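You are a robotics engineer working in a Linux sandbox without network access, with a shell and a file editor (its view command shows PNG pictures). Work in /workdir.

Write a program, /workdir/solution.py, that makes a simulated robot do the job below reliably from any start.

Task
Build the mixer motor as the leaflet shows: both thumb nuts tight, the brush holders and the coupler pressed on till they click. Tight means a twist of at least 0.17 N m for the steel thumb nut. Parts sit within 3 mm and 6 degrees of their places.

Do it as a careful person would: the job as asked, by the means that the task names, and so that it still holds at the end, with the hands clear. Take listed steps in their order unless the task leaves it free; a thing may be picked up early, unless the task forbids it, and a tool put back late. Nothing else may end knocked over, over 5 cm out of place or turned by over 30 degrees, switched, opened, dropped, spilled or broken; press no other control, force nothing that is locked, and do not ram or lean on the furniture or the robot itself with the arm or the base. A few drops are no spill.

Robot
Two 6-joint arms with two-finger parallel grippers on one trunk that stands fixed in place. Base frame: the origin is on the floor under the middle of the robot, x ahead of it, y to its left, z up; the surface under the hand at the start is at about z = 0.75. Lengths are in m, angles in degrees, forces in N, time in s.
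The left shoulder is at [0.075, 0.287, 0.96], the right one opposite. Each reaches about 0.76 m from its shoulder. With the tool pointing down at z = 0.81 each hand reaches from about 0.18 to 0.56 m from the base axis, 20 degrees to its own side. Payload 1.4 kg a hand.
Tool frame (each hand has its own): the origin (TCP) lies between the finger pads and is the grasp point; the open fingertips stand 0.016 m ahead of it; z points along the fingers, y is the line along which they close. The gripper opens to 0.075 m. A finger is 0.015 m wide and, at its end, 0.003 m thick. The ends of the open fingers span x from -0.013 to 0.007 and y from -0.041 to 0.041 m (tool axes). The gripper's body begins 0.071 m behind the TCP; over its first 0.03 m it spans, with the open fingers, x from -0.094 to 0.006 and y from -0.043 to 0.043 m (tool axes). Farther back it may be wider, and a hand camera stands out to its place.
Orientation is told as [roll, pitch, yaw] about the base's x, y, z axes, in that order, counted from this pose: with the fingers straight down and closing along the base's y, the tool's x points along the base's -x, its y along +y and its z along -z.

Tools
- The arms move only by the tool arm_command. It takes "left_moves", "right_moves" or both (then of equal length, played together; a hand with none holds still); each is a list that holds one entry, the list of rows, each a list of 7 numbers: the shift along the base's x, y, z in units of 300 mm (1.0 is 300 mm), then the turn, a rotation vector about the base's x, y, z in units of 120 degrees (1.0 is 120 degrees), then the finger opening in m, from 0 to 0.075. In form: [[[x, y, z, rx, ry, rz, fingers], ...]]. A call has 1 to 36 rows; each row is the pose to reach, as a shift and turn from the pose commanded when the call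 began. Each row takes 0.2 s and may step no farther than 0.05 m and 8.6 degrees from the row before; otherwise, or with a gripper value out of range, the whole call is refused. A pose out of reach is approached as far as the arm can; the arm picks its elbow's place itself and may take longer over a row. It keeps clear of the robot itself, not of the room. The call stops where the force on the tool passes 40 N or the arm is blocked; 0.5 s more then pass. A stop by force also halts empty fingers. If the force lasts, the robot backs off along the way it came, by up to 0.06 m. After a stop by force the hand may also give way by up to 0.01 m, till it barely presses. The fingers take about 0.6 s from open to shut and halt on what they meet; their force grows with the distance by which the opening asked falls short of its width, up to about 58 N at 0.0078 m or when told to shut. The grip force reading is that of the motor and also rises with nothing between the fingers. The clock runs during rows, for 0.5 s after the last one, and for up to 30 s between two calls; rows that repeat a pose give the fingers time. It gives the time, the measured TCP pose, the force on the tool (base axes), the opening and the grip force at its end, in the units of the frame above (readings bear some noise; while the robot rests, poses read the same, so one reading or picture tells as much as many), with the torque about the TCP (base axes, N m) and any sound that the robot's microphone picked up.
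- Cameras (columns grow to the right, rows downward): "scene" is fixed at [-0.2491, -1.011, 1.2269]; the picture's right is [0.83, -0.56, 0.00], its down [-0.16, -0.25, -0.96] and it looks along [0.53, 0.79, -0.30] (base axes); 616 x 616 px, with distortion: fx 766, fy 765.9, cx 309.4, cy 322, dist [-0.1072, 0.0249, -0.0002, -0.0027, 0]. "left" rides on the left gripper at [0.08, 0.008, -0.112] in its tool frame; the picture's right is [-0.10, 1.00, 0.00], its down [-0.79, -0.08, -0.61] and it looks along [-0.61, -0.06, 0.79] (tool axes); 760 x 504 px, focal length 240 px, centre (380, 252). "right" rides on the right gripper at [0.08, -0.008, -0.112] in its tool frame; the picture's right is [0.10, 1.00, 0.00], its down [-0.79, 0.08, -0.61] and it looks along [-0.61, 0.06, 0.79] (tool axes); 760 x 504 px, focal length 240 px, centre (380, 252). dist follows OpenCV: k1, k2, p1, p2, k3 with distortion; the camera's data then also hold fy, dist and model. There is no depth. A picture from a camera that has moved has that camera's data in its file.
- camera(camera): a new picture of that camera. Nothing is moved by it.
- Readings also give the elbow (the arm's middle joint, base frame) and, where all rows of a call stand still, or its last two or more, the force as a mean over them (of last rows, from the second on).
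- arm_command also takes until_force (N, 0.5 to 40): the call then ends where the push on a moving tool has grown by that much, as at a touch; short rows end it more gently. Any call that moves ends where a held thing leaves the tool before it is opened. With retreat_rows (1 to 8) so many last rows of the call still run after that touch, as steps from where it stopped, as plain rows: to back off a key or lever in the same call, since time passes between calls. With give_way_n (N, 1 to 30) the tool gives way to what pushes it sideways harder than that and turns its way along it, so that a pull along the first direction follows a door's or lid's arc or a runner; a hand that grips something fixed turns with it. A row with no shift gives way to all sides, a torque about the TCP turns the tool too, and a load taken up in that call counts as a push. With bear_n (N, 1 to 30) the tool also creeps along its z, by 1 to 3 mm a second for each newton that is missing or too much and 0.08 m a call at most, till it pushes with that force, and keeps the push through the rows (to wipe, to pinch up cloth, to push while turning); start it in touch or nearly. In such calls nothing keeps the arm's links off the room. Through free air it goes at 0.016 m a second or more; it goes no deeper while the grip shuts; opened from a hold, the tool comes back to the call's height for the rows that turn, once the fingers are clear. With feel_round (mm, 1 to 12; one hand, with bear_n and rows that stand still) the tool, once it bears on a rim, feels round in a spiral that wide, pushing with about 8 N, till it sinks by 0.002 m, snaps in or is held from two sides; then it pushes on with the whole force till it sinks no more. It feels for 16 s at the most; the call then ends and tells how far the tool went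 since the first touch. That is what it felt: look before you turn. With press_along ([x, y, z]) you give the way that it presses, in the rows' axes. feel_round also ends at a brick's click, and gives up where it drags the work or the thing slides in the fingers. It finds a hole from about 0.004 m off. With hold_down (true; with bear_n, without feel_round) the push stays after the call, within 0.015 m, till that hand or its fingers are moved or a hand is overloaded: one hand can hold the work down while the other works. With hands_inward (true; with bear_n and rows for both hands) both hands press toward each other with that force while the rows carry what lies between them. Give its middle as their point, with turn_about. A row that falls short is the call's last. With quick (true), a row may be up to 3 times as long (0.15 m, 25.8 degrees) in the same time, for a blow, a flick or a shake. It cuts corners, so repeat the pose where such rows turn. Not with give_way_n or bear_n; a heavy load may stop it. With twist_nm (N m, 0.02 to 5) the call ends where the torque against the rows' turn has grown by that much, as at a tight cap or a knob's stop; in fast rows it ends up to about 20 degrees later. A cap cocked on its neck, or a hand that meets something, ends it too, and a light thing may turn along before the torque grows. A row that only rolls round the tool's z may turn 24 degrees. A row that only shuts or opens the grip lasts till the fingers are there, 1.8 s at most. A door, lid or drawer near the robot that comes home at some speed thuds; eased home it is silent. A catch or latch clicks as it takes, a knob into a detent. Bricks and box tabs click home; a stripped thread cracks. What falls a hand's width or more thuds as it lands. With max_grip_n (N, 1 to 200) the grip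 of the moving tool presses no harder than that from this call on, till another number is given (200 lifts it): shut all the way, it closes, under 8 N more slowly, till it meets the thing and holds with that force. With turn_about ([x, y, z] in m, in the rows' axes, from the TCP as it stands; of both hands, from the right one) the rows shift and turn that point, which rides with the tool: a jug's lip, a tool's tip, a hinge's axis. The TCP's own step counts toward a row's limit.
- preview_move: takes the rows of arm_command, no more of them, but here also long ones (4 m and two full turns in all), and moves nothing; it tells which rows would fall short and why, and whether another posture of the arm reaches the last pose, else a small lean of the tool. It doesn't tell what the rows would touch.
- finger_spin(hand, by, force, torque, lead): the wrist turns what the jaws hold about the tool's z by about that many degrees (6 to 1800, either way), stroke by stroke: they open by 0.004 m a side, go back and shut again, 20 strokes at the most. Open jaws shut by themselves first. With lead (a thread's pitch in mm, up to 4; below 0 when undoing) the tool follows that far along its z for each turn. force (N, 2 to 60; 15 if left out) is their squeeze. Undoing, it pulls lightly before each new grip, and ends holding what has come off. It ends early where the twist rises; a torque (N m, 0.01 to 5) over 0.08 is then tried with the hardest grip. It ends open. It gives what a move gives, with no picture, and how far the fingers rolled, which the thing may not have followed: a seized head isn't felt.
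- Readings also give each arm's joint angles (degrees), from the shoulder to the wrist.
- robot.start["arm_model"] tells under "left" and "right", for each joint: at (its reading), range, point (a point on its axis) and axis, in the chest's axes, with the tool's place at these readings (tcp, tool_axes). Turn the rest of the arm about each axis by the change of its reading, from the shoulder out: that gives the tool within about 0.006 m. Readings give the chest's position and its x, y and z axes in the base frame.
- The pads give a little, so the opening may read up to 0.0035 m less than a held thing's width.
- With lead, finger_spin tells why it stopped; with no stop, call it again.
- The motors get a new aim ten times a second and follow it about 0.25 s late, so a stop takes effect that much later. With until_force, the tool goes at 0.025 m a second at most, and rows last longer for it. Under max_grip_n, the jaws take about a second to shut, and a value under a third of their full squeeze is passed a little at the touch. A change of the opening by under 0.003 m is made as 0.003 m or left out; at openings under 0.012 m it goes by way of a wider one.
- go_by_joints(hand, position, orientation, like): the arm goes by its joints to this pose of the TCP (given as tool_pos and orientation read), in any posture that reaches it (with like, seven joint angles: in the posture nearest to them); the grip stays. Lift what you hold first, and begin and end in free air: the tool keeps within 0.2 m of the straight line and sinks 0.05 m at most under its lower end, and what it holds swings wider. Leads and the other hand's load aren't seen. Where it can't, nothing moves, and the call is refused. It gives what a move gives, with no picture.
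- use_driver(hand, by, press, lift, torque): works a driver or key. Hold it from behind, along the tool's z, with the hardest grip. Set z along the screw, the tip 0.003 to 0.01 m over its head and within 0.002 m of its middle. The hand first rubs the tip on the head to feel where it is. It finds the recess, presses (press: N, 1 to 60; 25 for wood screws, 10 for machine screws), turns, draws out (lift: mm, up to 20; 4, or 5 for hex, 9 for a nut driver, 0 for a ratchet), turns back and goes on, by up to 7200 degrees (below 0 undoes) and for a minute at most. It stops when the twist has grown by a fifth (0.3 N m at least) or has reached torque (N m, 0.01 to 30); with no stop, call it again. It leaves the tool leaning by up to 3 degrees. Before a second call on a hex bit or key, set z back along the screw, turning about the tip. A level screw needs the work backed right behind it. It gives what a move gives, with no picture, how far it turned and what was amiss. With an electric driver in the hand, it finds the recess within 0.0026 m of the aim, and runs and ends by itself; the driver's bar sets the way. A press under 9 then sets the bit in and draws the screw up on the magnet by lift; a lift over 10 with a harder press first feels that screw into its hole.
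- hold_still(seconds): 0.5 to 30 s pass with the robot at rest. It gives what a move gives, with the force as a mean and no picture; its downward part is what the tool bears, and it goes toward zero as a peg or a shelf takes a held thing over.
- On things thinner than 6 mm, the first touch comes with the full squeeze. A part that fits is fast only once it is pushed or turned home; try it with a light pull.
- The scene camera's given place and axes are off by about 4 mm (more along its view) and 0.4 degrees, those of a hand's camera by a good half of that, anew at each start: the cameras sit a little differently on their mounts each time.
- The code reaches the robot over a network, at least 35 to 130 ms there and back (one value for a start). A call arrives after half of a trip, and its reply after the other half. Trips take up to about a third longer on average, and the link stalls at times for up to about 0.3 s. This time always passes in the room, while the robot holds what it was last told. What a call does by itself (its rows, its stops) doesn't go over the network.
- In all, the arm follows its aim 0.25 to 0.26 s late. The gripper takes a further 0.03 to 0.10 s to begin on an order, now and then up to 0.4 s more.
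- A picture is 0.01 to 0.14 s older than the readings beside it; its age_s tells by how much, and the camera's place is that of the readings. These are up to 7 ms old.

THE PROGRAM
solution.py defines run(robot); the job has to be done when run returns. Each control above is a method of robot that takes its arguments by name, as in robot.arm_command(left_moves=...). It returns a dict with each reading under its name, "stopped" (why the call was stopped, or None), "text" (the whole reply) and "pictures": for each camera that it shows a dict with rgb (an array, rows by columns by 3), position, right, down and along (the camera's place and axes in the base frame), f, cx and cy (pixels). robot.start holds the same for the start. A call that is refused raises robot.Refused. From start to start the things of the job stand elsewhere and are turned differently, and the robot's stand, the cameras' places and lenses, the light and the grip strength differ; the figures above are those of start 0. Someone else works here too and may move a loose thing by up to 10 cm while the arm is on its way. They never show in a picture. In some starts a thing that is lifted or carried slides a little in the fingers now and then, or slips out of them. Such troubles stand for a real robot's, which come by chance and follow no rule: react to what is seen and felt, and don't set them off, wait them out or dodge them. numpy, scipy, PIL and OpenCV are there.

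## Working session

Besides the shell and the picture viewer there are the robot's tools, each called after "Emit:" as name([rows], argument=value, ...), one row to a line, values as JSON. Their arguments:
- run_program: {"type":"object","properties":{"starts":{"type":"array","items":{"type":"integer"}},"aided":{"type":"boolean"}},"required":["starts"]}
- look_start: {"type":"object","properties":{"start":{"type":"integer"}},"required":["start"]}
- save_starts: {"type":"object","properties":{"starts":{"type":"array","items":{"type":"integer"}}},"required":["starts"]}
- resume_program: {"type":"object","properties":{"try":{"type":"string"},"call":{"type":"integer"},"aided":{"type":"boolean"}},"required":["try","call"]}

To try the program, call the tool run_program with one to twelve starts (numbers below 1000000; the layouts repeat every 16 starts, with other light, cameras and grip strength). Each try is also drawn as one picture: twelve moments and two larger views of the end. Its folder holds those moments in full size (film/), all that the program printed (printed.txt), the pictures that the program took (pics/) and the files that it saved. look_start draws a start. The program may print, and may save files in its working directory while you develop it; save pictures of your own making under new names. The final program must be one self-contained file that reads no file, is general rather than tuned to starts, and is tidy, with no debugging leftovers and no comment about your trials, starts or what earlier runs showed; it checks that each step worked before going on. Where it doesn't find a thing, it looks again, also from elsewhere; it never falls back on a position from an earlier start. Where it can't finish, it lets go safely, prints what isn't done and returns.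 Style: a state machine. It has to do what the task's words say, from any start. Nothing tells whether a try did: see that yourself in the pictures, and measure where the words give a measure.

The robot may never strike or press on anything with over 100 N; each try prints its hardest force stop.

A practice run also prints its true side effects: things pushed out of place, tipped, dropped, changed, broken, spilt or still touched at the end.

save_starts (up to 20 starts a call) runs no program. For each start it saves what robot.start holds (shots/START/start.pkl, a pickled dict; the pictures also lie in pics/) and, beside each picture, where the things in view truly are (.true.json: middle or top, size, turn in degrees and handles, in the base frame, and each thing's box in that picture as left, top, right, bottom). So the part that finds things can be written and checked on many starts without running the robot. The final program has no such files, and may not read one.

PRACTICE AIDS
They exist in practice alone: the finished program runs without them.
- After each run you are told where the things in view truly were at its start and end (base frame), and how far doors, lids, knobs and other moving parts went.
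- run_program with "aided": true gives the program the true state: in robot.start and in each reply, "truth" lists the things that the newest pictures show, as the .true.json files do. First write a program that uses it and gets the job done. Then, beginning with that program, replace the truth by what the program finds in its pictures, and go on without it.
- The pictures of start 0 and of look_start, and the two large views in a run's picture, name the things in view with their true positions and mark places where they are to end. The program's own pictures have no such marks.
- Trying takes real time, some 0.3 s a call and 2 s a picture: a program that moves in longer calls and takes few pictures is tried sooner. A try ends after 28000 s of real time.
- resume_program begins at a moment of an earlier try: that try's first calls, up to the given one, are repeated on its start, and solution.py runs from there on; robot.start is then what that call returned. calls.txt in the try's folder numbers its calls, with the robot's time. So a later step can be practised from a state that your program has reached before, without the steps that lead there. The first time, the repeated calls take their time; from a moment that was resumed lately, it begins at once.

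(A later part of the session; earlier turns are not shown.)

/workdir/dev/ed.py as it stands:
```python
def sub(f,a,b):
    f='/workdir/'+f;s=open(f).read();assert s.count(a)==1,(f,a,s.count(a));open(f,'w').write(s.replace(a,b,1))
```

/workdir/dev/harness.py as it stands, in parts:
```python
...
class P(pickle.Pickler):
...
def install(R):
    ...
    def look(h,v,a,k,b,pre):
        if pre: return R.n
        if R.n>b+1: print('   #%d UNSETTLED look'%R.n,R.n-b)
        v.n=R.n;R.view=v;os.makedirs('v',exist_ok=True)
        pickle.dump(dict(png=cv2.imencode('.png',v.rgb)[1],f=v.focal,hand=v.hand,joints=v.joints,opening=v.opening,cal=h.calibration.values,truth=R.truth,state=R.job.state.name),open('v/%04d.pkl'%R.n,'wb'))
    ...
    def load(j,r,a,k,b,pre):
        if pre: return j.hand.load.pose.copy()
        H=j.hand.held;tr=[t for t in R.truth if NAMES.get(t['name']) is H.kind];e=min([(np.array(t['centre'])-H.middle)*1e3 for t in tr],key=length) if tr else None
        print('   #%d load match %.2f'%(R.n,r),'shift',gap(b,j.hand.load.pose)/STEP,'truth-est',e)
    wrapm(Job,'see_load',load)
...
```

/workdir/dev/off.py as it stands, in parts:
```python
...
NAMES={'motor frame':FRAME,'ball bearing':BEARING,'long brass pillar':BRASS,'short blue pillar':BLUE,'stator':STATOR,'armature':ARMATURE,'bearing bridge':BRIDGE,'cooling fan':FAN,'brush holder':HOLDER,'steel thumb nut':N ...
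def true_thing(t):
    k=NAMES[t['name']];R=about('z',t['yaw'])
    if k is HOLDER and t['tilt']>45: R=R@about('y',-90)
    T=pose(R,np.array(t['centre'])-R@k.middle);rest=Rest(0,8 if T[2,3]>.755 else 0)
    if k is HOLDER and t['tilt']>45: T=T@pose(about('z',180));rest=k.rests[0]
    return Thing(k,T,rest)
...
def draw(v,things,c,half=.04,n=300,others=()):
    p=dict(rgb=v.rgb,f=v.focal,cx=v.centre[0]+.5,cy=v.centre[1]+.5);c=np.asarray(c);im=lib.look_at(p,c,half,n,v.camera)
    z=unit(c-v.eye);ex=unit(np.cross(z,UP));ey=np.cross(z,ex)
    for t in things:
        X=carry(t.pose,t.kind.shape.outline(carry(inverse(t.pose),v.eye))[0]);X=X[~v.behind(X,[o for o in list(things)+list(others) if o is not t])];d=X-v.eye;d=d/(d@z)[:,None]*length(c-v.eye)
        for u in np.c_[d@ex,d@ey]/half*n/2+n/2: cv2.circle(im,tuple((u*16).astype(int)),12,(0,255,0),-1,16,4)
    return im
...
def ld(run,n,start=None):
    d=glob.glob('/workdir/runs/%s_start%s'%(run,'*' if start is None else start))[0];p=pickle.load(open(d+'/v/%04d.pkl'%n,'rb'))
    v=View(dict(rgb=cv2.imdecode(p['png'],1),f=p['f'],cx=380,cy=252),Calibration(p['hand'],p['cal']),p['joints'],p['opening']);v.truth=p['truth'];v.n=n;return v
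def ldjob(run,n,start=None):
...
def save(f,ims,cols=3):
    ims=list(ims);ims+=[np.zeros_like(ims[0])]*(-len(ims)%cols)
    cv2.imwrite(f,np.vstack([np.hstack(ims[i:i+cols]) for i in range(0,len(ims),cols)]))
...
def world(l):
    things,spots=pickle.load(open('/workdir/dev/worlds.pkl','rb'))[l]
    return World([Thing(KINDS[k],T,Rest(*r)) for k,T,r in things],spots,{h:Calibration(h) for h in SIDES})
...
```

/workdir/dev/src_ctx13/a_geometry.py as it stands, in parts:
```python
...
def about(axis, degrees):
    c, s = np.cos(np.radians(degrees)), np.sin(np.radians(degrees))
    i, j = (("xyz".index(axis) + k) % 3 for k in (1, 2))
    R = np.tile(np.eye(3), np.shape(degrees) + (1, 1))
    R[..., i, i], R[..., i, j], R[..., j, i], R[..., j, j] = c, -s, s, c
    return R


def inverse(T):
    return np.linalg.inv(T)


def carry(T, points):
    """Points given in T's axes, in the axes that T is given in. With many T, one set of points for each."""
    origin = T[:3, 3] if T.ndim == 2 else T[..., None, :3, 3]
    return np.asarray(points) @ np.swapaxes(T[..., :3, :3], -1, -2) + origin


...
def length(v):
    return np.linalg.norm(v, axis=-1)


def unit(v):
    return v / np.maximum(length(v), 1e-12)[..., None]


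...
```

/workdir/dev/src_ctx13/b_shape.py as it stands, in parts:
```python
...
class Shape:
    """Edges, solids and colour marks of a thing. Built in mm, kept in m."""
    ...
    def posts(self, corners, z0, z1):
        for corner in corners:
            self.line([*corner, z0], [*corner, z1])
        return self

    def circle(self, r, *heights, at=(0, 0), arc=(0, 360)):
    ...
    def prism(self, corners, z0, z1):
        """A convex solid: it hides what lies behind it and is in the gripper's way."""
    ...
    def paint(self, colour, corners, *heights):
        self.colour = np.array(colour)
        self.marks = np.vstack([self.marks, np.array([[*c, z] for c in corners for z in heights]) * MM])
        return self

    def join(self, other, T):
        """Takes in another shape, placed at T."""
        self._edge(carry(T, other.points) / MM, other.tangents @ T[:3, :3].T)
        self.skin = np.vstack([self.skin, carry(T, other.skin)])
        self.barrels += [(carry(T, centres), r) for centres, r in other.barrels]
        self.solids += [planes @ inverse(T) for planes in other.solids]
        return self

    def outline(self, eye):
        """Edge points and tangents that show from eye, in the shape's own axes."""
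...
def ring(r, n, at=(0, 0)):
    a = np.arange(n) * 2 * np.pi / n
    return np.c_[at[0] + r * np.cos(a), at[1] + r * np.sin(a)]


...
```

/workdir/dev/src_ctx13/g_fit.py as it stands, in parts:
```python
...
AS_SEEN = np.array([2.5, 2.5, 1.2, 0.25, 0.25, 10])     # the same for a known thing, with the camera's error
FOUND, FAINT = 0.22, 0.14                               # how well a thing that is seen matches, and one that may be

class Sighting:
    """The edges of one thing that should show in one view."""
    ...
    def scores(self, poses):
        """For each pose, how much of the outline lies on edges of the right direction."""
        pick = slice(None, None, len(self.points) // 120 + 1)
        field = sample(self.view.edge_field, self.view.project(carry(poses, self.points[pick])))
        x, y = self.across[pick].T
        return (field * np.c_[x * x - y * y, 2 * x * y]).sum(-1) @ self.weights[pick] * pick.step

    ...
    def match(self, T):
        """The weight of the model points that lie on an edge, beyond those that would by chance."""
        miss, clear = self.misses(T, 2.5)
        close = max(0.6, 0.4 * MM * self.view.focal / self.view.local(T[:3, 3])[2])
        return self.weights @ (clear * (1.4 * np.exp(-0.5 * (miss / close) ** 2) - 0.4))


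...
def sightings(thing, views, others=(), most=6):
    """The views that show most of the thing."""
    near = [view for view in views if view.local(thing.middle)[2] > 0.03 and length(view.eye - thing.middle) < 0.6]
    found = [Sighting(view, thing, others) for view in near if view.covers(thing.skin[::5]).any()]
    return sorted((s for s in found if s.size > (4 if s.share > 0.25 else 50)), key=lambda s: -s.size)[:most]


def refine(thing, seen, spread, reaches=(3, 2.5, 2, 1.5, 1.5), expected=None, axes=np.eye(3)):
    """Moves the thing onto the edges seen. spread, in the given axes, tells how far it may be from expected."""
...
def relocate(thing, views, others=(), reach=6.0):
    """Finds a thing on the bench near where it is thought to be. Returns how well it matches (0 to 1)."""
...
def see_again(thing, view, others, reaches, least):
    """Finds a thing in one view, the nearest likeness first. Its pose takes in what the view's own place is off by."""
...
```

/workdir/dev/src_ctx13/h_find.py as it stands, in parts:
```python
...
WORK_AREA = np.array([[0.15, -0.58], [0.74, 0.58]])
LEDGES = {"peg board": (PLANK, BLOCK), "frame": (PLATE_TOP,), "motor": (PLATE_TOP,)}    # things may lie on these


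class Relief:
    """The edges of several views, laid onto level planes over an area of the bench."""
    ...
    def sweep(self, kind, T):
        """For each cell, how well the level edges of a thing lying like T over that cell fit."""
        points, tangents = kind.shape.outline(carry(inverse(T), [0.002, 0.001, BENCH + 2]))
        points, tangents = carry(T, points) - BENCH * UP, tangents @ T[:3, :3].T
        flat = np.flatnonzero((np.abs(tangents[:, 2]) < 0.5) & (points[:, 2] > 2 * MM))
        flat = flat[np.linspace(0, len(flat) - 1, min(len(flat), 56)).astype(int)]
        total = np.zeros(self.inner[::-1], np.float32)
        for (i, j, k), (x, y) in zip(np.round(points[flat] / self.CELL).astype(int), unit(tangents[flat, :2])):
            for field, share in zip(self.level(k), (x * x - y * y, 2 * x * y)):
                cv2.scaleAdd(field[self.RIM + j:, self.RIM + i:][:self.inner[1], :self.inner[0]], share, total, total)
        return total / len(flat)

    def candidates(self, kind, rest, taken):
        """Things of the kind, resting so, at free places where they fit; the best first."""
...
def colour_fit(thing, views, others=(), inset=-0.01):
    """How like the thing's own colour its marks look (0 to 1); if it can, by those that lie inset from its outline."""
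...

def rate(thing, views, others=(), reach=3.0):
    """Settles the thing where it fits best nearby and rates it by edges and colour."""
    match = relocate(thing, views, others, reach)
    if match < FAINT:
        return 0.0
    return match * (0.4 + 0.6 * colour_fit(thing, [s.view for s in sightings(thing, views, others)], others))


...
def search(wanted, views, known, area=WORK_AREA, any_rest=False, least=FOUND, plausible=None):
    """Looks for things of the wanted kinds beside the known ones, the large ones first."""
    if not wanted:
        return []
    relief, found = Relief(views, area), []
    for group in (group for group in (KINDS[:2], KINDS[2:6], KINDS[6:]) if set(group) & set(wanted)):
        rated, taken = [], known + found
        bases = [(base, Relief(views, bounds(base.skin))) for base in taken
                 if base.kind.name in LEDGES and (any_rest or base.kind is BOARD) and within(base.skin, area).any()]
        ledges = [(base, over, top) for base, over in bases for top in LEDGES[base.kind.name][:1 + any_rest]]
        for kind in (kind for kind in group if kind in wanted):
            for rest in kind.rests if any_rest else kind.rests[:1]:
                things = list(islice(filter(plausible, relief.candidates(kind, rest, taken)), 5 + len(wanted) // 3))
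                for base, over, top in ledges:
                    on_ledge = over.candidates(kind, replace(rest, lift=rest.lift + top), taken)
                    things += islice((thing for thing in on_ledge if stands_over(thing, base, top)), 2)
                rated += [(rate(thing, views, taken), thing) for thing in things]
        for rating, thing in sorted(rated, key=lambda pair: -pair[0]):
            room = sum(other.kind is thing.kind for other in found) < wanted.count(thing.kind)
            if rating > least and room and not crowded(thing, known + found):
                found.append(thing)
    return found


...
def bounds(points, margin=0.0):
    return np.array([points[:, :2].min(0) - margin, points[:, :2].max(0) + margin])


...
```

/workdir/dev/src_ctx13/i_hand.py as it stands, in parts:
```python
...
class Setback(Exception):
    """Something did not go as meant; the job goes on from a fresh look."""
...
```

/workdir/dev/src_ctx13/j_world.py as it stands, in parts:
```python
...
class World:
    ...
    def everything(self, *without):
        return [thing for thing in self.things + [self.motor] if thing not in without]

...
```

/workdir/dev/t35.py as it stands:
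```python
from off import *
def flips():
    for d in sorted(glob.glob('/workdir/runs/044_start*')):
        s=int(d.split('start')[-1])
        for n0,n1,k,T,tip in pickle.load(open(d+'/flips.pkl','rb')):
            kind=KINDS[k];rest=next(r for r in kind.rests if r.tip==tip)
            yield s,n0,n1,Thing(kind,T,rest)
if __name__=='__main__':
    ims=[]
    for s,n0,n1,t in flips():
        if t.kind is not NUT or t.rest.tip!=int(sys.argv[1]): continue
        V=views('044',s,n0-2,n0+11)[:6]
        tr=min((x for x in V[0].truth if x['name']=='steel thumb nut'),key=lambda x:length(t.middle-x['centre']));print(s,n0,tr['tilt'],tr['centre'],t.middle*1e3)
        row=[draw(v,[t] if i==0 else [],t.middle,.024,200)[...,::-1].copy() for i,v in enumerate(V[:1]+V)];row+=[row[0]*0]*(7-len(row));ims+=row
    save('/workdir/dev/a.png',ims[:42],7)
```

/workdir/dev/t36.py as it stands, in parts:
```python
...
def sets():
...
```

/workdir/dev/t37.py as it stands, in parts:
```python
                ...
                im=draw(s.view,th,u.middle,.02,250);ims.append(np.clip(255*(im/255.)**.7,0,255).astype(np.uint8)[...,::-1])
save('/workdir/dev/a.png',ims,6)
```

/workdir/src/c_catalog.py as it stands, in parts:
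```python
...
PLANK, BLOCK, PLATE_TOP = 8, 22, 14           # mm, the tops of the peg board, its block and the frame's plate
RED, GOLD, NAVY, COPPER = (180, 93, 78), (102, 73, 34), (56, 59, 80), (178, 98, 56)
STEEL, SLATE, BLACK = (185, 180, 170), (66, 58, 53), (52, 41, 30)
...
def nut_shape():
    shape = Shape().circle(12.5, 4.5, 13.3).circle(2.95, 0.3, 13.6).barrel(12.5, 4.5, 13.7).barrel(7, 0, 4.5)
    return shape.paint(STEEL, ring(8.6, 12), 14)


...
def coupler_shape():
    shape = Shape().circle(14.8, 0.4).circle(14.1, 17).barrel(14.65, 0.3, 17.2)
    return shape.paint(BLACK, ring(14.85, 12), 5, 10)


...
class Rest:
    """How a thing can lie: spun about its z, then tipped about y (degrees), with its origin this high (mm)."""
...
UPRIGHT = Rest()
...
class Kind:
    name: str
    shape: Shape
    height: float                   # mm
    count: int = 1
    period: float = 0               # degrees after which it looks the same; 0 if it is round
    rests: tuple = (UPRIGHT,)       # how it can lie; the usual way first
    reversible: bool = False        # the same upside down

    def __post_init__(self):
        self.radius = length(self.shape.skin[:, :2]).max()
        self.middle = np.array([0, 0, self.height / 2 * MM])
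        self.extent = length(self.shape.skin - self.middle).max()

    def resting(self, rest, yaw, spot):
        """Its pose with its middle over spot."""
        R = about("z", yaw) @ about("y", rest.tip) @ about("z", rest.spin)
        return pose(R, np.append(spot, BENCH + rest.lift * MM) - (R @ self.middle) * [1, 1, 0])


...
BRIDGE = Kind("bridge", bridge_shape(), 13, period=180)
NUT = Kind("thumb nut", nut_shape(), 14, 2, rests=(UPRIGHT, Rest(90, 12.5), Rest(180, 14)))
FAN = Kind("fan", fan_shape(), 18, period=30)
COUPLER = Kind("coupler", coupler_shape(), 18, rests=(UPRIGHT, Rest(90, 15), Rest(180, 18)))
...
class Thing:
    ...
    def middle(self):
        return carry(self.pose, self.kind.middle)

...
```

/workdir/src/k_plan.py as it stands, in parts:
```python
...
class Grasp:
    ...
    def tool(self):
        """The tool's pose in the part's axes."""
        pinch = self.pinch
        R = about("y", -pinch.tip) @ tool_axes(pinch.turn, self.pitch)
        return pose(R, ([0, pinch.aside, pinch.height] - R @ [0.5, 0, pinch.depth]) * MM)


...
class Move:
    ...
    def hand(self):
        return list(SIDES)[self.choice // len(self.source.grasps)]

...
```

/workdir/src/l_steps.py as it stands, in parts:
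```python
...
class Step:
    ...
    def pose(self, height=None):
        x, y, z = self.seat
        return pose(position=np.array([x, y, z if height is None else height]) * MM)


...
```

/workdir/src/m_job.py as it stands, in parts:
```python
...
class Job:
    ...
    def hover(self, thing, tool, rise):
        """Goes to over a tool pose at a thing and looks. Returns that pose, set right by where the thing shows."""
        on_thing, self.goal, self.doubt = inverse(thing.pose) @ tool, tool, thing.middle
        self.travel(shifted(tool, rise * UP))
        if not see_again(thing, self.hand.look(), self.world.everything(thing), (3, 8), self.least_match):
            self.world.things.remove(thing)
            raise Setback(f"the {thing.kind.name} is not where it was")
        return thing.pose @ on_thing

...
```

```bash
cd /workdir; cp -r src dev/src_ctx14a; cd dev; python3 - <<'E'
from ed import sub
sub('src/c_catalog.py','''    return shape.paint(STEEL, ring(8.6, 12), 14)
''','''    return shape.circle(BOSS, 0.3).paint(STEEL, ring(8.6, 12), 14).paint(STEEL, ring(12.6, 12), 9)
''')
sub('src/c_catalog.py','''Shape().circle(14.8, 0.4).circle(14.1, 17)''','''Shape().circle(BORE, 0.3).circle(14.8, 0.4).circle(14.1, 17)''')
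sub('src/c_catalog.py','''RED, GOLD,''','''BORE, BOSS = 4.3, 6.8                         # mm, the radii of the coupler's bore and of the nut's boss
RED, GOLD,''')
sub('src/h_find.py','''def rate(thing''','''def end_for_end(thing):
    """The thing where it is, with its two ends swapped."""
    return replace(thing, pose=thing.pose @ pose(about("x", 180), 2 * thing.kind.middle))


def underside_shows(thing, views, others):
    """How much speaks for the ring on the thing's underside being there, less what speaks against it."""
    radius, least_facing = UNDERSIDES[thing.kind]
    kind, evidence = Kind("ring", Shape().circle(radius, 0.3).rim(radius, 0.3), 0), 0
    for sighting in sightings(thing, views, others):
        whole = replace(thing)
        refine(whole, [sighting], AS_SEEN)
        if -unit(carry(inverse(whole.pose), sighting.view.eye))[2] > least_facing:
            part = Thing(kind, whole.pose)
            seen = Sighting(sighting.view, part, others)
            evidence += seen.size and seen.size * (refine(part, [seen], ON_FACE, (2, 1.5)) - 0.13)
    return evidence


def looks_reversed(thing, views, others):
    """Whether a thing whose ends are much alike lies the other way round."""
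    return (thing.kind in UNDERSIDES
            and underside_shows(end_for_end(thing), views, others) > underside_shows(thing, views, others) + 0.5)


def rate(thing''')
sub('src/h_find.py','''    return match * (0.4 + 0.6 * colour_fit(thing, [s.view for s in sightings(thing, views, others)], others))
''','''    views = [sighting.view for sighting in sightings(thing, views, others)]
    return match * (0.4 + 0.6 * colour_fit(thing, views, others)) * (0.7 if looks_reversed(thing, views, others) else 1)
''')
sub('src/h_find.py','''                rated += [(rate(thing, views, taken), thing) for thing in things]
''','''                rated += [(rate(thing, views, taken), thing) for thing in things]
        twins = [end_for_end(thing) for rating, thing in rated
                 if rating and thing.rest.on_side and thing.kind in UNDERSIDES]
        rated += [(rate(thing, views, taken, 6), thing) for thing in twins]
''')
sub('src/h_find.py','''things may lie on these
''','''things may lie on these
UNDERSIDES = {COUPLER: (BORE, 0.3), NUT: (BOSS, 0.7)}   # a ring's radius, and how squarely it has to be seen (cosine)
''')
sub('src/g_fit.py','''FOUND, FAINT = 0.22''','''ON_FACE = np.array([0.5, 0.5, 0.5, 0.1, 0.1, 0.1])      # and for a detail of a thing that has been fitted as a whole
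FOUND, FAINT = 0.22''')
E
cat > t38.py <<'E'
from t36 import *
S=sets()
for tag,V,t in sorted(S,key=lambda x:(x[2].kind.name,x[2].rest.tip)):
    run,s,n=tag.split('_');j=ldjob(run,int(n) if run=='044' else int(n)-1,int(s));W=j.world
    tr={(x['name'],tuple(x['centre'])):x for v in V for x in v.truth if x['name'] in NAMES}
    known=[true_thing(x) for x in tr.values() if length(t.middle-x['centre'])>.012] if run=='044' else [u for u in W.everything() if length(u.middle-t.middle)>.02]
    t0=time.time();F=search([t.kind],V,known,bounds(t.middle[None],.15),True,FAINT);a=replace(t);r=rate(a,V,known)
    print('%-14s'%tag,t.kind.name[:5],'%3d'%t.rest.tip,'true rating %.2f'%r,[('%.0f mm'%(length(f.middle-t.middle)*1e3),f.rest.tip,f.rest.lift,'cos %.2f'%(f.pose[:3,2]@t.pose[:3,2]),'%.2f'%rate(f,V,known)) for f in F],'%.1fs'%(time.time()-t0))
E
python3 t38.py
```

```text
031_64_1172    coupl   0 true rating 0.51 [('0 mm', 0, 0, 'cos 1.00', '0.51')] 1.2s
031_71_1201    coupl   0 true rating 0.57 [('1 mm', 0, 0, 'cos 1.00', '0.57')] 1.4s
043_113_845    coupl   0 true rating 0.66 [('2 mm', 0, 0, 'cos 1.00', '0.64')] 1.4s
043_114_768    coupl   0 true rating 0.55 [('1 mm', 0, 0, 'cos 1.00', '0.56')] 0.8s
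026_37_316     coupl   0 true rating 0.42 [('1 mm', 0, 0, 'cos 1.00', '0.44')] 1.6s
044_116_73     coupl  90 true rating 0.29 [('1 mm', 90, 15, 'cos 1.00', '0.31')] 1.2s
044_116_102    coupl  90 true rating 0.34 [('1 mm', 90, 15, 'cos 1.00', '0.35')] 1.0s
044_117_71     coupl  90 true rating 0.29 [('1 mm', 90, 15, 'cos 1.00', '0.30')] 1.3s
044_118_70     coupl  90 true rating 0.30 [('1 mm', 90, 15, 'cos 1.00', '0.31')] 1.0s
044_119_70     coupl  90 true rating 0.25 [('1 mm', 90, 15, 'cos 1.00', '0.26')] 0.9s
044_120_69     coupl  90 true rating 0.47 [('0 mm', 90, 15, 'cos 1.00', '0.48')] 1.0s
044_121_69     coupl  90 true rating 0.23 [('2 mm', 90, 15, 'cos 1.00', '0.23')] 1.0s
044_117_99     coupl 180 true rating 0.54 [('1 mm', 180, 18, 'cos 1.00', '0.54')] 1.3s
044_119_102    coupl 180 true rating 0.45 [('0 mm', 180, 18, 'cos 1.00', '0.47')] 1.0s
044_120_97     coupl 180 true rating 0.57 [('1 mm', 180, 18, 'cos 1.00', '0.53')] 0.8s
044_121_100    coupl 180 true rating 0.39 [('2 mm', 180, 18, 'cos 1.00', '0.41')] 1.3s
043_112_499    thumb   0 true rating 0.41 [('2 mm', 0, 0, 'cos 1.00', '0.44')] 1.7s
043_114_466    thumb   0 true rating 0.58 [('1 mm', 0, 0, 'cos 1.00', '0.59')] 2.2s
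043_115_498    thumb   0 true rating 0.38 [('1 mm', 0, 0, 'cos 1.00', '0.38')] 1.4s
041_110_579    thumb   0 true rating 0.40 [('1 mm', 0, 0, 'cos 1.00', '0.48')] 1.4s
037_81_420     thumb   0 true rating 0.34 [('1 mm', 0, 0, 'cos 1.00', '0.35')] 2.0s
037_82_257     thumb   0 true rating 0.49 [('0 mm', 0, 0, 'cos 1.00', '0.49')] 0.7s
037_83_627     thumb   0 true rating 0.68 [('1 mm', 0, 0, 'cos 1.00', '0.67')] 1.4s
031_71_818     thumb   0 true rating 0.44 [('1 mm', 0, 0, 'cos 1.00', '0.42')] 1.3s
031_64_767     thumb   0 true rating 0.54 [('2 mm', 0, 0, 'cos 1.00', '0.53')] 0.9s
044_117_127    thumb  90 true rating 0.20 [('6 mm', 180, 14, 'cos 0.00', '0.15')] 1.0s
044_117_204    thumb  90 true rating 0.35 [('238 mm', 180, 28, 'cos -0.00', '0.23')] 1.3s
044_117_264    thumb  90 true rating 0.24 [] 0.8s
044_118_98     thumb  90 true rating 0.22 [('131 mm', 90, 12.5, 'cos -0.77', '0.17')] 0.8s
044_119_132    thumb  90 true rating 0.16 [] 0.8s
044_120_126    thumb  90 true rating 0.22 [('174 mm', 90, 26.5, 'cos 0.57', '0.37')] 1.2s
044_120_184    thumb  90 true rating 0.31 [] 1.0s
044_121_129    thumb  90 true rating 0.32 [('185 mm', 90, 26.5, 'cos -0.99', '0.20')] 1.0s
044_121_245    thumb  90 true rating 0.38 [('183 mm', 90, 26.5, 'cos 0.97', '0.22')] 1.2s
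044_117_233    thumb 180 true rating 0.24 [('1 mm', 180, 14, 'cos 1.00', '0.17')] 1.4s
044_118_126    thumb 180 true rating 0.36 [('1 mm', 180, 14, 'cos 1.00', '0.36')] 0.6s
044_119_214    thumb 180 true rating 0.37 [('1 mm', 180, 14, 'cos 1.00', '0.36')] 1.4s
044_120_155    thumb 180 true rating 0.28 [('0 mm', 180, 14, 'cos 1.00', '0.30')] 1.2s
044_120_261    thumb 180 true rating 0.29 [('0 mm', 180, 14, 'cos 1.00', '0.32')] 1.2s
044_121_217    thumb 180 true rating 0.33 [('2 mm', 180, 14, 'cos 1.00', '0.33')] 0.8s
044_121_324    thumb 180 true rating 0.37 [('1 mm', 180, 14, 'cos 1.00', '0.36')] 1.1s
```

```bash
cd /workdir/dev; python3 - <<'E'
from ed import sub
sub('src/c_catalog.py','''    reversible: bool = False        # the same upside down
''','''    reversible: bool = False        # the same upside down
    sketch: Shape = None            # how it looks at a glance, where that differs from its shape
''')
sub('src/c_catalog.py','''rests=(UPRIGHT, Rest(90, 12.5), Rest(180, 14)))''','''rests=(UPRIGHT, Rest(90, 12.5), Rest(180, 14)),
           sketch=nut_shape().posts(ring(12.5, 24), 5.5, 12.5))''')
sub('src/h_find.py','''kind.shape.outline(carry(inverse(T), [0.002''','''(kind.sketch or kind.shape).outline(carry(inverse(T), [0.002''')
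E
cat > t39.py <<'E'
from t36 import *
S=[x for x in sets() if x[2].kind is NUT and x[2].rest.on_side]
for tag,V,t in S:
    rel=Relief(V,bounds(t.middle[None],.15));line=''
    tr={(x['name'],tuple(x['centre'])):x for v in V for x in v.truth if x['name'] in NAMES};known=[true_thing(x) for x in tr.values() if length(t.middle-x['centre'])>.012]
    for sk in (nut_shape(),nut_shape().posts(ring(12.5,16),5.5,12.5),nut_shape().posts(ring(12.5,24),5.5,12.5),nut_shape().posts(ring(12.5,40),6,12)):
        NUT.sketch=sk;C=list(islice(rel.candidates(NUT,NUT.rests[1],known),30));i=[i for i,c in enumerate(C) if length(c.middle-t.middle)<.008]
        line+=' | '+('%d %.0fmm %d°'%(i[0],length(C[i[0]].middle-t.middle)*1e3,np.degrees(np.arccos(np.clip(C[i[0]].pose[:3,2]@t.pose[:3,2],-1,1)))) if i else '-')
    a=replace(t);m=relocate(a,V,known,3);K=Kind('k',Shape().posts(ring(12.5,24),6,12).prism(ring(12.5,12),4.5,13.7),14);ss=sightings(Thing(K,a.pose),V,known)
    print(tag,line,'match %.2f'%m,'grain %.2f'%(sum(s.scores(a.pose[None])[0] for s in ss)/sum(s.size for s in ss)))
E
python3 t39.py
```

```text
044_117_127  | 6 3mm 89° | 0 0mm 6° | 0 0mm 6° | 0 2mm 5° match 0.28 grain 0.34
044_117_204  | 0 3mm 100° | 0 2mm 4° | 0 2mm 4° | 0 2mm 4° match 0.48 grain 0.44
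044_117_264  | 1 6mm 87° | 0 2mm 176° | 0 2mm 176° | 0 4mm 3° match 0.35 grain 0.34
044_118_98  | 2 4mm 85° | 0 2mm 1° | 0 3mm 178° | 0 0mm 1° match 0.36 grain 0.39
044_119_132  | 0 2mm 98° | 0 0mm 2° | 0 0mm 2° | 0 4mm 177° match 0.34 grain 0.30
044_120_126  | 0 2mm 91° | 0 4mm 175° | 0 2mm 4° | 0 2mm 4° match 0.40 grain 0.48
044_120_184  | 0 0mm 87° | 0 2mm 176° | 0 2mm 176° | 0 2mm 176° match 0.45 grain 0.42
044_121_129  | 0 6mm 88° | 0 6mm 175° | 0 3mm 4° | 0 4mm 172° match 0.36 grain 0.42
044_121_245  | 0 4mm 90° | 0 2mm 173° | 0 2mm 173° | 0 0mm 174° match 0.41 grain 0.46
```

```bash
cd /workdir/dev; python3 - <<'E'
from ed import sub
sub('src/c_catalog.py','''           sketch=nut_shape().posts(ring(12.5, 24), 5.5, 12.5))''','''           sketch=nut_shape().join(KNURL.shape, np.eye(4)))''')
sub('src/c_catalog.py','''NUT = Kind(''','''KNURL = Kind("knurl", Shape().posts(ring(12.5, 24), 5.5, 12.5).prism(ring(12.5, 12), 4.5, 13.7), 14)
NUT = Kind(''')
sub('src/h_find.py','''def end_for_end(thing):''','''def knurl_fit(nut, views, others):
    """How clearly a nut that lies on its side shows its knurl (0 to 1); its colour tells little then."""
    seen = sightings(replace(nut, kind=KNURL), views, others)
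    return np.clip(np.mean([sighting.scores(nut.pose[None]) / sighting.size for sighting in seen] or 0) / 0.35, 0, 1)


def end_for_end(thing):''')
sub('src/h_find.py','''    return match * (0.4 + 0.6 * colour_fit(thing, views, others)) * (0.7''','''    surface_fit = knurl_fit if thing.kind is NUT and thing.rest.on_side else colour_fit
    return match * (0.4 + 0.6 * surface_fit(thing, views, others)) * (0.7''')
E
python3 t38.py | grep -v coupl
```

```text
043_112_499    thumb   0 true rating 0.41 [('2 mm', 0, 0, 'cos 1.00', '0.44')] 1.6s
043_114_466    thumb   0 true rating 0.58 [('1 mm', 0, 0, 'cos 1.00', '0.59')] 1.6s
043_115_498    thumb   0 true rating 0.38 [('1 mm', 0, 0, 'cos 1.00', '0.38')] 1.2s
041_110_579    thumb   0 true rating 0.40 [('1 mm', 0, 0, 'cos 1.00', '0.48')] 1.2s
037_81_420     thumb   0 true rating 0.34 [('1 mm', 0, 0, 'cos 1.00', '0.35')] 1.9s
037_82_257     thumb   0 true rating 0.49 [('0 mm', 0, 0, 'cos 1.00', '0.49')] 0.6s
037_83_627     thumb   0 true rating 0.68 [('1 mm', 0, 0, 'cos 1.00', '0.67')] 1.1s
031_71_818     thumb   0 true rating 0.44 [('1 mm', 0, 0, 'cos 1.00', '0.42')] 1.4s
031_64_767     thumb   0 true rating 0.54 [('2 mm', 0, 0, 'cos 1.00', '0.53')] 1.0s
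044_117_127    thumb  90 true rating 0.23 [('0 mm', 90, 12.5, 'cos 1.00', '0.23')] 1.0s
044_117_204    thumb  90 true rating 0.48 [('2 mm', 90, 12.5, 'cos 1.00', '0.48')] 1.2s
044_117_264    thumb  90 true rating 0.28 [('5 mm', 90, 12.5, 'cos 1.00', '0.33')] 0.9s
044_118_98     thumb  90 true rating 0.24 [('3 mm', 90, 12.5, 'cos -1.00', '0.25')] 0.8s
044_119_132    thumb  90 true rating 0.26 [('0 mm', 90, 12.5, 'cos 1.00', '0.27')] 0.9s
044_120_126    thumb  90 true rating 0.40 [('2 mm', 90, 12.5, 'cos 1.00', '0.38')] 1.0s
044_120_184    thumb  90 true rating 0.44 [('3 mm', 90, 12.5, 'cos 1.00', '0.42')] 1.0s
044_121_129    thumb  90 true rating 0.35 [('1 mm', 90, 12.5, 'cos 1.00', '0.37')] 1.2s
044_121_245    thumb  90 true rating 0.41 [('4 mm', 90, 12.5, 'cos 1.00', '0.42')] 1.1s
044_117_233    thumb 180 true rating 0.24 [('1 mm', 180, 14, 'cos 1.00', '0.17')] 1.3s
044_118_126    thumb 180 true rating 0.36 [('1 mm', 180, 14, 'cos 1.00', '0.36')] 0.8s
044_119_214    thumb 180 true rating 0.37 [('1 mm', 180, 14, 'cos 1.00', '0.36')] 1.8s
044_120_155    thumb 180 true rating 0.28 [('0 mm', 180, 14, 'cos 1.00', '0.30')] 1.0s
044_120_261    thumb 180 true rating 0.29 [('0 mm', 180, 14, 'cos 1.00', '0.32')] 1.0s
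044_121_217    thumb 180 true rating 0.33 [('2 mm', 180, 14, 'cos 1.00', '0.33')] 0.9s
044_121_324    thumb 180 true rating 0.37 [('1 mm', 180, 14, 'cos 1.00', '0.36')] 1.1s
```

```bash
cd /workdir/dev; python3 - <<'E'
from ed import sub
sub('src/c_catalog.py','''.paint(STEEL, ring(12.6, 12), 9)''','''.paint(STEEL, ring(9.8, 12), 4.4)''')
sub('src/m_job.py','''        if not see_again(thing, self.hand.look(), self.world.everything(thing), (3, 8), self.least_match):
            self.world.things.remove(thing)
            raise Setback(f"the {thing.kind.name} is not where it was")
''','''        view, others = self.hand.look(), self.world.everything(thing)
        if not see_again(thing, view, others, (3, 8), self.least_match) or looks_reversed(thing, [view], others):
            self.world.things.remove(thing)
            raise Setback(f"the {thing.kind.name} does not lie as it was thought to")
''')
E
python3 t38.py | grep "thumb 180\|thumb   0"; cat > t40.py <<'E'
from off import *
import re
res=[]
for d in sorted(glob.glob('/workdir/runs/0[34]*_start*')):
    run,s=d.split('/')[-1].split('_start')
    if run<'037' or not os.path.exists(d+'/out.txt'): continue
    for l in open(d+'/out.txt'):
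        m=re.match(r'\s+#(\d+) SEEN (coupler|thumb nut) match (\S+)',l)
        if not m or float(m[3])==0: continue
        v=ld(run,int(m[1]),int(s));k=COUPLER if m[2]=='coupler' else NUT
        tr=[t for t in v.truth if NAMES.get(t['name']) is k and length(v.tool[:2,3]-t['centre'][:2])<.03]
        if not tr or 20<tr[0]['tilt']<160: continue
        t=Thing(k,k.resting(UPRIGHT,0,tr[0]['centre'][:2]));mm=see_again(t,v,[],(3,8),FAINT)
        e=underside_shows(end_for_end(t),[v],[])-underside_shows(t,[v],[]);res.append((m[2],tr[0]['tilt']>90,round(float(e),1),run,s,m[1],round(mm,2)))
for k in ('coupler','thumb nut'):
    for up in (False,True):
        r=sorted(x[2:] for x in res if x[:2]==(k,up));print(k,'upside down' if up else 'upright',len(r),[x[0] for x in r],r[-3:] if not up else r[:3])
E
python3 t40.py
```

```text
043_112_499    thumb   0 true rating 0.41 [('2 mm', 0, 0, 'cos 1.00', '0.44')] 1.5s
043_114_466    thumb   0 true rating 0.58 [('1 mm', 0, 0, 'cos 1.00', '0.59')] 1.5s
043_115_498    thumb   0 true rating 0.38 [('1 mm', 0, 0, 'cos 1.00', '0.38')] 1.2s
041_110_579    thumb   0 true rating 0.39 [('1 mm', 0, 0, 'cos 1.00', '0.47')] 1.2s
037_81_420     thumb   0 true rating 0.34 [('1 mm', 0, 0, 'cos 1.00', '0.35')] 1.8s
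037_82_257     thumb   0 true rating 0.50 [('0 mm', 0, 0, 'cos 1.00', '0.49')] 0.6s
037_83_627     thumb   0 true rating 0.68 [('1 mm', 0, 0, 'cos 1.00', '0.68')] 1.0s
031_71_818     thumb   0 true rating 0.44 [('1 mm', 0, 0, 'cos 1.00', '0.42')] 1.3s
031_64_767     thumb   0 true rating 0.55 [('2 mm', 0, 0, 'cos 1.00', '0.54')] 1.0s
044_117_233    thumb 180 true rating 0.31 [('1 mm', 180, 14, 'cos 1.00', '0.22')] 1.2s
044_118_126    thumb 180 true rating 0.49 [('1 mm', 180, 14, 'cos 1.00', '0.46')] 0.8s
044_119_214    thumb 180 true rating 0.45 [('1 mm', 180, 14, 'cos 1.00', '0.44')] 1.7s
044_120_155    thumb 180 true rating 0.49 [('0 mm', 180, 14, 'cos 1.00', '0.49')] 1.0s
044_120_261    thumb 180 true rating 0.49 [('0 mm', 180, 14, 'cos 1.00', '0.48')] 1.0s
044_121_217    thumb 180 true rating 0.42 [('2 mm', 180, 14, 'cos 1.00', '0.42')] 0.8s
044_121_324    thumb 180 true rating 0.46 [('1 mm', 180, 14, 'cos 1.00', '0.45')] 0.9s
coupler upright 44 [-2.6, -2.5, -2.4, -2.3, -2.3, -2.2, -2.2, -2.2, -2.2, -2.1, -2.1, -2.0, -2.0, -2.0, -2.0, -2.0, -2.0, -1.9, -1.9, -1.9, -1.9, -1.9, -1.8, -1.8, -1.8, -1.8, -1.7, -1.7, -1.7, -1.7, -1.6, -1.5, -1.5, -1.4, -1.4, -1.4, -1.4, -1.3, -1.2, -1.0, -0.6, -0.5, -0.3, 0.2] [(-0.5, '037', '83', '973', np.float64(0.6)), (-0.3, '044', '116', '57', np.float64(0.49)), (0.2, '043', '114', '771', np.float64(0.51))]
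coupler upside down 8 [-2.3, -0.5, -0.1, 0.0, 8.3, 9.2, 10.6, 10.7] [(-2.3, '044', '120', '97', np.float64(0.57)), (-0.5, '043', '114', '810', np.float64(0.3)), (-0.1, '044', '119', '102', np.float64(0.32))]
thumb nut upright 103 [-4.3, -3.9, -3.9, -3.8, -3.8, -3.7, -3.7, -3.7, -3.6, -3.4, -3.2, -3.2, -3.2, -3.1, -3.1, -3.1, -3.0, -3.0, -3.0, -3.0, -2.9, -2.9, -2.9, -2.9, -2.9, -2.8, -2.8, -2.8, -2.8, -2.8, -2.8, -2.8, -2.8, -2.7, -2.7, -2.7, -2.7, -2.7, -2.7, -2.7, -2.6, -2.6, -2.6, -2.6, -2.6, -2.6, -2.6, -2.6, -2.6, -2.6, -2.6, -2.6, -2.6, -2.6, -2.6, -2.5, -2.5, -2.5, -2.5, -2.5, -2.5, -2.5, -2.5, -2.5, -2.5, -2.4, -2.4, -2.4, -2.4, -2.4, -2.4, -2.4, -2.3, -2.3, -2.3, -2.3, -2.2, -2.2, -2.1, -2.1, -2.1, -2.1, -2.1, -2.0, -2.0, -1.9, -1.9, -1.6, -1.2, -1.2, -0.9, 0.0, 0.0, 0.0, 0.0, 0.0, 0.0, 0.0, 0.0, 0.0, 0.0, 0.2, 0.7] [(0.0, '044', '121', '230', np.float64(0.32)), (0.2, '039', '94', '581', np.float64(0.47)), (0.7, '037', '86', '925', np.float64(0.53))]
thumb nut upside down 5 [2.5, 5.0, 5.2, 5.5, 5.8] [(2.5, '044', '118', '126', np.float64(0.54)), (5.0, '044', '121', '217', np.float64(0.55)), (5.2, '044', '119', '214', np.float64(0.61))]
```

```bash
cd /workdir/dev; cat > t41.py <<'E'
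from off import *
ims=[]
for run,s,n,k in (('044',120,97,COUPLER),('043',114,810,COUPLER),('044',119,102,COUPLER),('043',114,812,COUPLER),('037',86,925,NUT),('043',114,771,COUPLER)):
    v=ld(run,n,s);tr=[t for t in v.truth if NAMES.get(t['name']) is k and length(v.tool[:2,3]-t['centre'][:2])<.03]
    t=Thing(k,k.resting(UPRIGHT,0,tr[0]['centre'][:2]));mm=see_again(t,v,[],(3,8),FAINT);f=end_for_end(t);g=replace(f);m=refine(g,sightings(f,[v]),AS_SEEN)
    print(n,mm,m,gap(f.pose,g.pose)/STEP,unit(carry(inverse(g.pose),v.eye)))
    ims+=[draw(v,th,t.middle,.02,280)[...,::-1].copy() for th in([t],[g])]
save('/workdir/dev/a.png',ims,4)
E
python3 t41.py
```

```text
97 0.5670902020878507 0.5021943770058762 [ 0.02 -0.51  0.23  0.    0.   -0.18] [-0.04 -0.03 -1.  ]
810 0.30429345391586554 0.6083535122791811 [-1.09 -0.03  0.38 -0.    0.   -3.55] [ 0.04 -0.04 -1.  ]
102 0.32370803527670544 0.5299515730116373 [ 0.99  0.27  0.56  0.01 -0.01 -4.25] [-0.03  0.06 -1.  ]
812 0.5462405947375033 0.7045408241291691 [-0.51  0.42 -0.84 -0.    0.01 -4.14] [-0.39 -0.25 -0.89]
925 0.5322711300155148 0.2940888950808232 [ 1.31 -0.09  0.4  -0.01 -0.02  0.05] [-0.49 -0.08 -0.87]
771 0.5085847403843218 0.2626386208202808 [-0.28 -1.37  0.17 -0.   -0.    0.05] [-0.21  0.91 -0.36]
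```

View /workdir/dev/a.png

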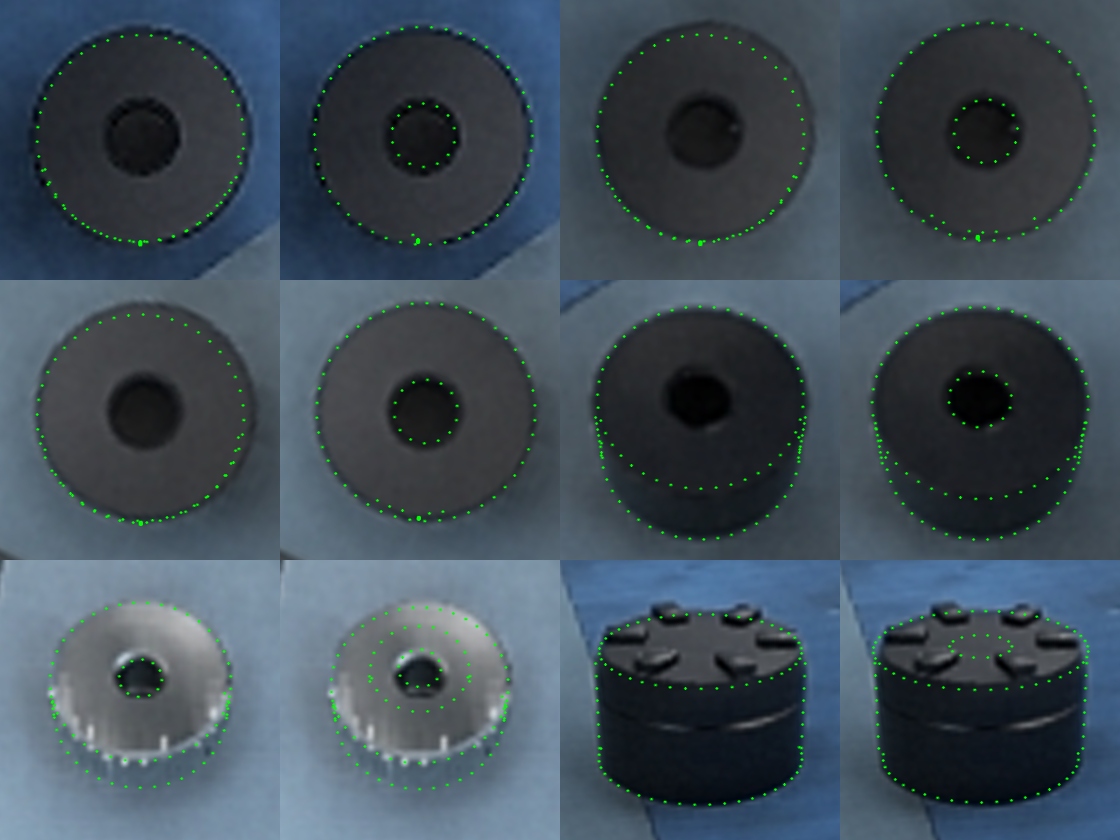

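```bash
cd /workdir/dev; sed -i 's/^BORE, BOSS = 4.3, 6.8 /BORE, BOSS = 4.8, 6.8 /' ../src/c_catalog.py; sed -i 's/underside_shows(thing, views, others) + 0.5)/underside_shows(thing, views, others) + 1)/' ../src/h_find.py; python3 t40.py | grep coupler | cut -c1-420; python3 t38.py | grep coupl
```

```text
coupler upright 44 [-2.9, -2.8, -2.7, -2.6, -2.5, -2.5, -2.5, -2.5, -2.5, -2.5, -2.4, -2.4, -2.4, -2.3, -2.3, -2.2, -2.2, -2.2, -2.1, -2.1, -2.1, -2.0, -1.9, -1.9, -1.9, -1.8, -1.8, -1.8, -1.8, -1.8, -1.8, -1.6, -1.5, -1.4, -1.3, -1.3, -1.3, -1.3, -1.3, -1.1, -0.5, 0.0, 0.8, 0.8] [(0.0, '043', '114', '771', np.float64(0.51)), (0.8, '044', '116', '57', np.float64(0.49)), (0.8, '044', '117', '54', np.float64(0.51))]
coupler upside down 8 [0.0, 1.1, 1.9, 2.7, 3.4, 6.3, 8.9, 11.3] [(0.0, '044', '117', '99', np.float64(0.5)), (1.1, '043', '114', '1473', np.float64(0.52)), (1.9, '043', '114', '1476', np.float64(0.5))]
031_64_1172    coupl   0 true rating 0.51 [('0 mm', 0, 0, 'cos 1.00', '0.51')] 1.3s
031_71_1201    coupl   0 true rating 0.57 [('1 mm', 0, 0, 'cos 1.00', '0.57')] 1.2s
043_113_845    coupl   0 true rating 0.66 [('2 mm', 0, 0, 'cos 1.00', '0.64')] 1.3s
043_114_768    coupl   0 true rating 0.55 [('1 mm', 0, 0, 'cos 1.00', '0.56')] 0.8s
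026_37_316     coupl   0 true rating 0.42 [('1 mm', 0, 0, 'cos 1.00', '0.44')] 1.6s
044_116_73     coupl  90 true rating 0.29 [('1 mm', 90, 15, 'cos 1.00', '0.28')] 1.3s
044_116_102    coupl  90 true rating 0.35 [('1 mm', 90, 15, 'cos 1.00', '0.35')] 1.0s
044_117_71     coupl  90 true rating 0.28 [('1 mm', 90, 15, 'cos 1.00', '0.29')] 1.3s
044_118_70     coupl  90 true rating 0.30 [('1 mm', 90, 15, 'cos 1.00', '0.31')] 1.1s
044_119_70     coupl  90 true rating 0.26 [('1 mm', 90, 15, 'cos 1.00', '0.26')] 0.9s
044_120_69     coupl  90 true rating 0.51 [('0 mm', 90, 15, 'cos 1.00', '0.49')] 1.1s
044_121_69     coupl  90 true rating 0.23 [('2 mm', 90, 15, 'cos 1.00', '0.23')] 0.9s
044_117_99     coupl 180 true rating 0.50 [('1 mm', 180, 18, 'cos 1.00', '0.49')] 1.3s
044_119_102    coupl 180 true rating 0.44 [('0 mm', 180, 18, 'cos 1.00', '0.44')] 1.3s
044_120_97     coupl 180 true rating 0.53 [('1 mm', 180, 18, 'cos 1.00', '0.54')] 0.8s
044_121_100    coupl 180 true rating 0.35 [('1 mm', 180, 18, 'cos 1.00', '0.38')] 1.3s
```

```bash
cd /workdir/dev; cat > t42.py <<'E'
from t36 import *
def ev(t,v,r):
    s=sightings(t,[v])
    if not s: return None
    u=replace(t);refine(u,s,AS_SEEN);c=-unit(carry(inverse(u.pose),v.eye))[2]
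    q=Sighting(v,Thing(Kind('r',Shape().circle(r,.3).rim(r,.3),0),u.pose))
    return (round(float(q.scores(u.pose[None])[0]/q.size),2),round(float(q.size)),round(float(c),2)) if c>.3 and q.size>2 else None
R={COUPLER:4.6,NUT:6.8};res={}
for tag,V,t in sets():
    relocate(t,V,[],3);b=end_for_end(t)
    if t.kind is NUT and t.rest.on_side: continue
    for v in V:
        for true,u in((True,t),(False,b)):
            e=ev(u,v,R[t.kind])
            if e: res.setdefault((t.kind.name,true,'find'),[]).append(e)
for d in sorted(glob.glob('/workdir/runs/0[34]*_start*')):
    run,s=d.split('/')[-1].split('_start')
    if run<'037' or not os.path.exists(d+'/out.txt'): continue
    for l in open(d+'/out.txt'):
        m=re.match(r'\s+#(\d+) SEEN (coupler|thumb nut) match (\S+)',l)
        if not m or float(m[3])==0: continue
        v=ld(run,int(m[1]),int(s));k=COUPLER if m[2]=='coupler' else NUT
        tr=[t for t in v.truth if NAMES.get(t['name']) is k and length(v.tool[:2,3]-t['centre'][:2])<.03]
        if not tr or 20<tr[0]['tilt']<160: continue
        t=Thing(k,k.resting(UPRIGHT,0,tr[0]['centre'][:2]));see_again(t,v,[],(3,8),FAINT);e=ev(end_for_end(t),v,R[k])
        if e: res.setdefault((k.name,tr[0]['tilt']>90,'hover'),[]).append(e)
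for k,r in sorted(res.items()):
    r=sorted(r);print(k,len(r),'median',r[len(r)//2],'worst',r[:6] if k[1] else r[-6:])
E
python3 t42.py
```

```text
('coupler', False, 'find') 28 median (0.02, 9, 0.79) worst [(0.04, 7, 0.4), (0.04, 8, 0.82), (0.04, 9, 0.85), (0.06, 7, 0.84), (0.06, 8, 0.82), (0.15, 6, 0.37)]
('coupler', False, 'hover') 44 median (0.0, 14, 0.98) worst [(0.04, 11, 0.32), (0.06, 13, 0.67), (0.06, 13, 0.67), (0.07, 11, 0.31), (0.08, 12, 0.35), (0.11, 12, 0.35)]
('coupler', True, 'find') 22 median (0.64, 8, 0.82) worst [(0.1, 3, 0.52), (0.11, 7, 0.37), (0.13, 7, 0.49), (0.36, 8, 0.82), (0.39, 8, 0.82), (0.4, 8, 0.82)]
('coupler', True, 'hover') 7 median (0.8, 14, 1.0) worst [(0.64, 14, 1.0), (0.75, 14, 0.89), (0.79, 14, 0.89), (0.8, 14, 1.0), (0.82, 14, 0.92), (0.84, 14, 1.0)]
('thumb nut', False, 'find') 37 median (0.03, 17, 0.88) worst [(0.11, 7, 0.8), (0.12, 5, 0.73), (0.12, 13, 0.87), (0.14, 12, 0.78), (0.2, 12, 0.82), (0.25, 12, 0.78)]
('thumb nut', False, 'hover') 103 median (0.01, 21, 0.85) worst [(0.06, 21, 0.89), (0.07, 17, 0.32), (0.07, 21, 0.88), (0.08, 21, 0.88), (0.1, 17, 0.32), (0.1, 21, 0.87)]
('thumb nut', True, 'find') 26 median (0.36, 12, 0.82) worst [(0.14, 21, 0.97), (0.24, 12, 0.83), (0.25, 21, 0.97), (0.25, 21, 0.97), (0.26, 12, 0.82), (0.26, 12, 0.82)]
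('thumb nut', True, 'hover') 5 median (0.46, 21, 1.0) worst [(0.34, 21, 1.0), (0.43, 21, 1.0), (0.46, 21, 1.0), (0.52, 21, 1.0), (0.78, 21, 1.0)]
```

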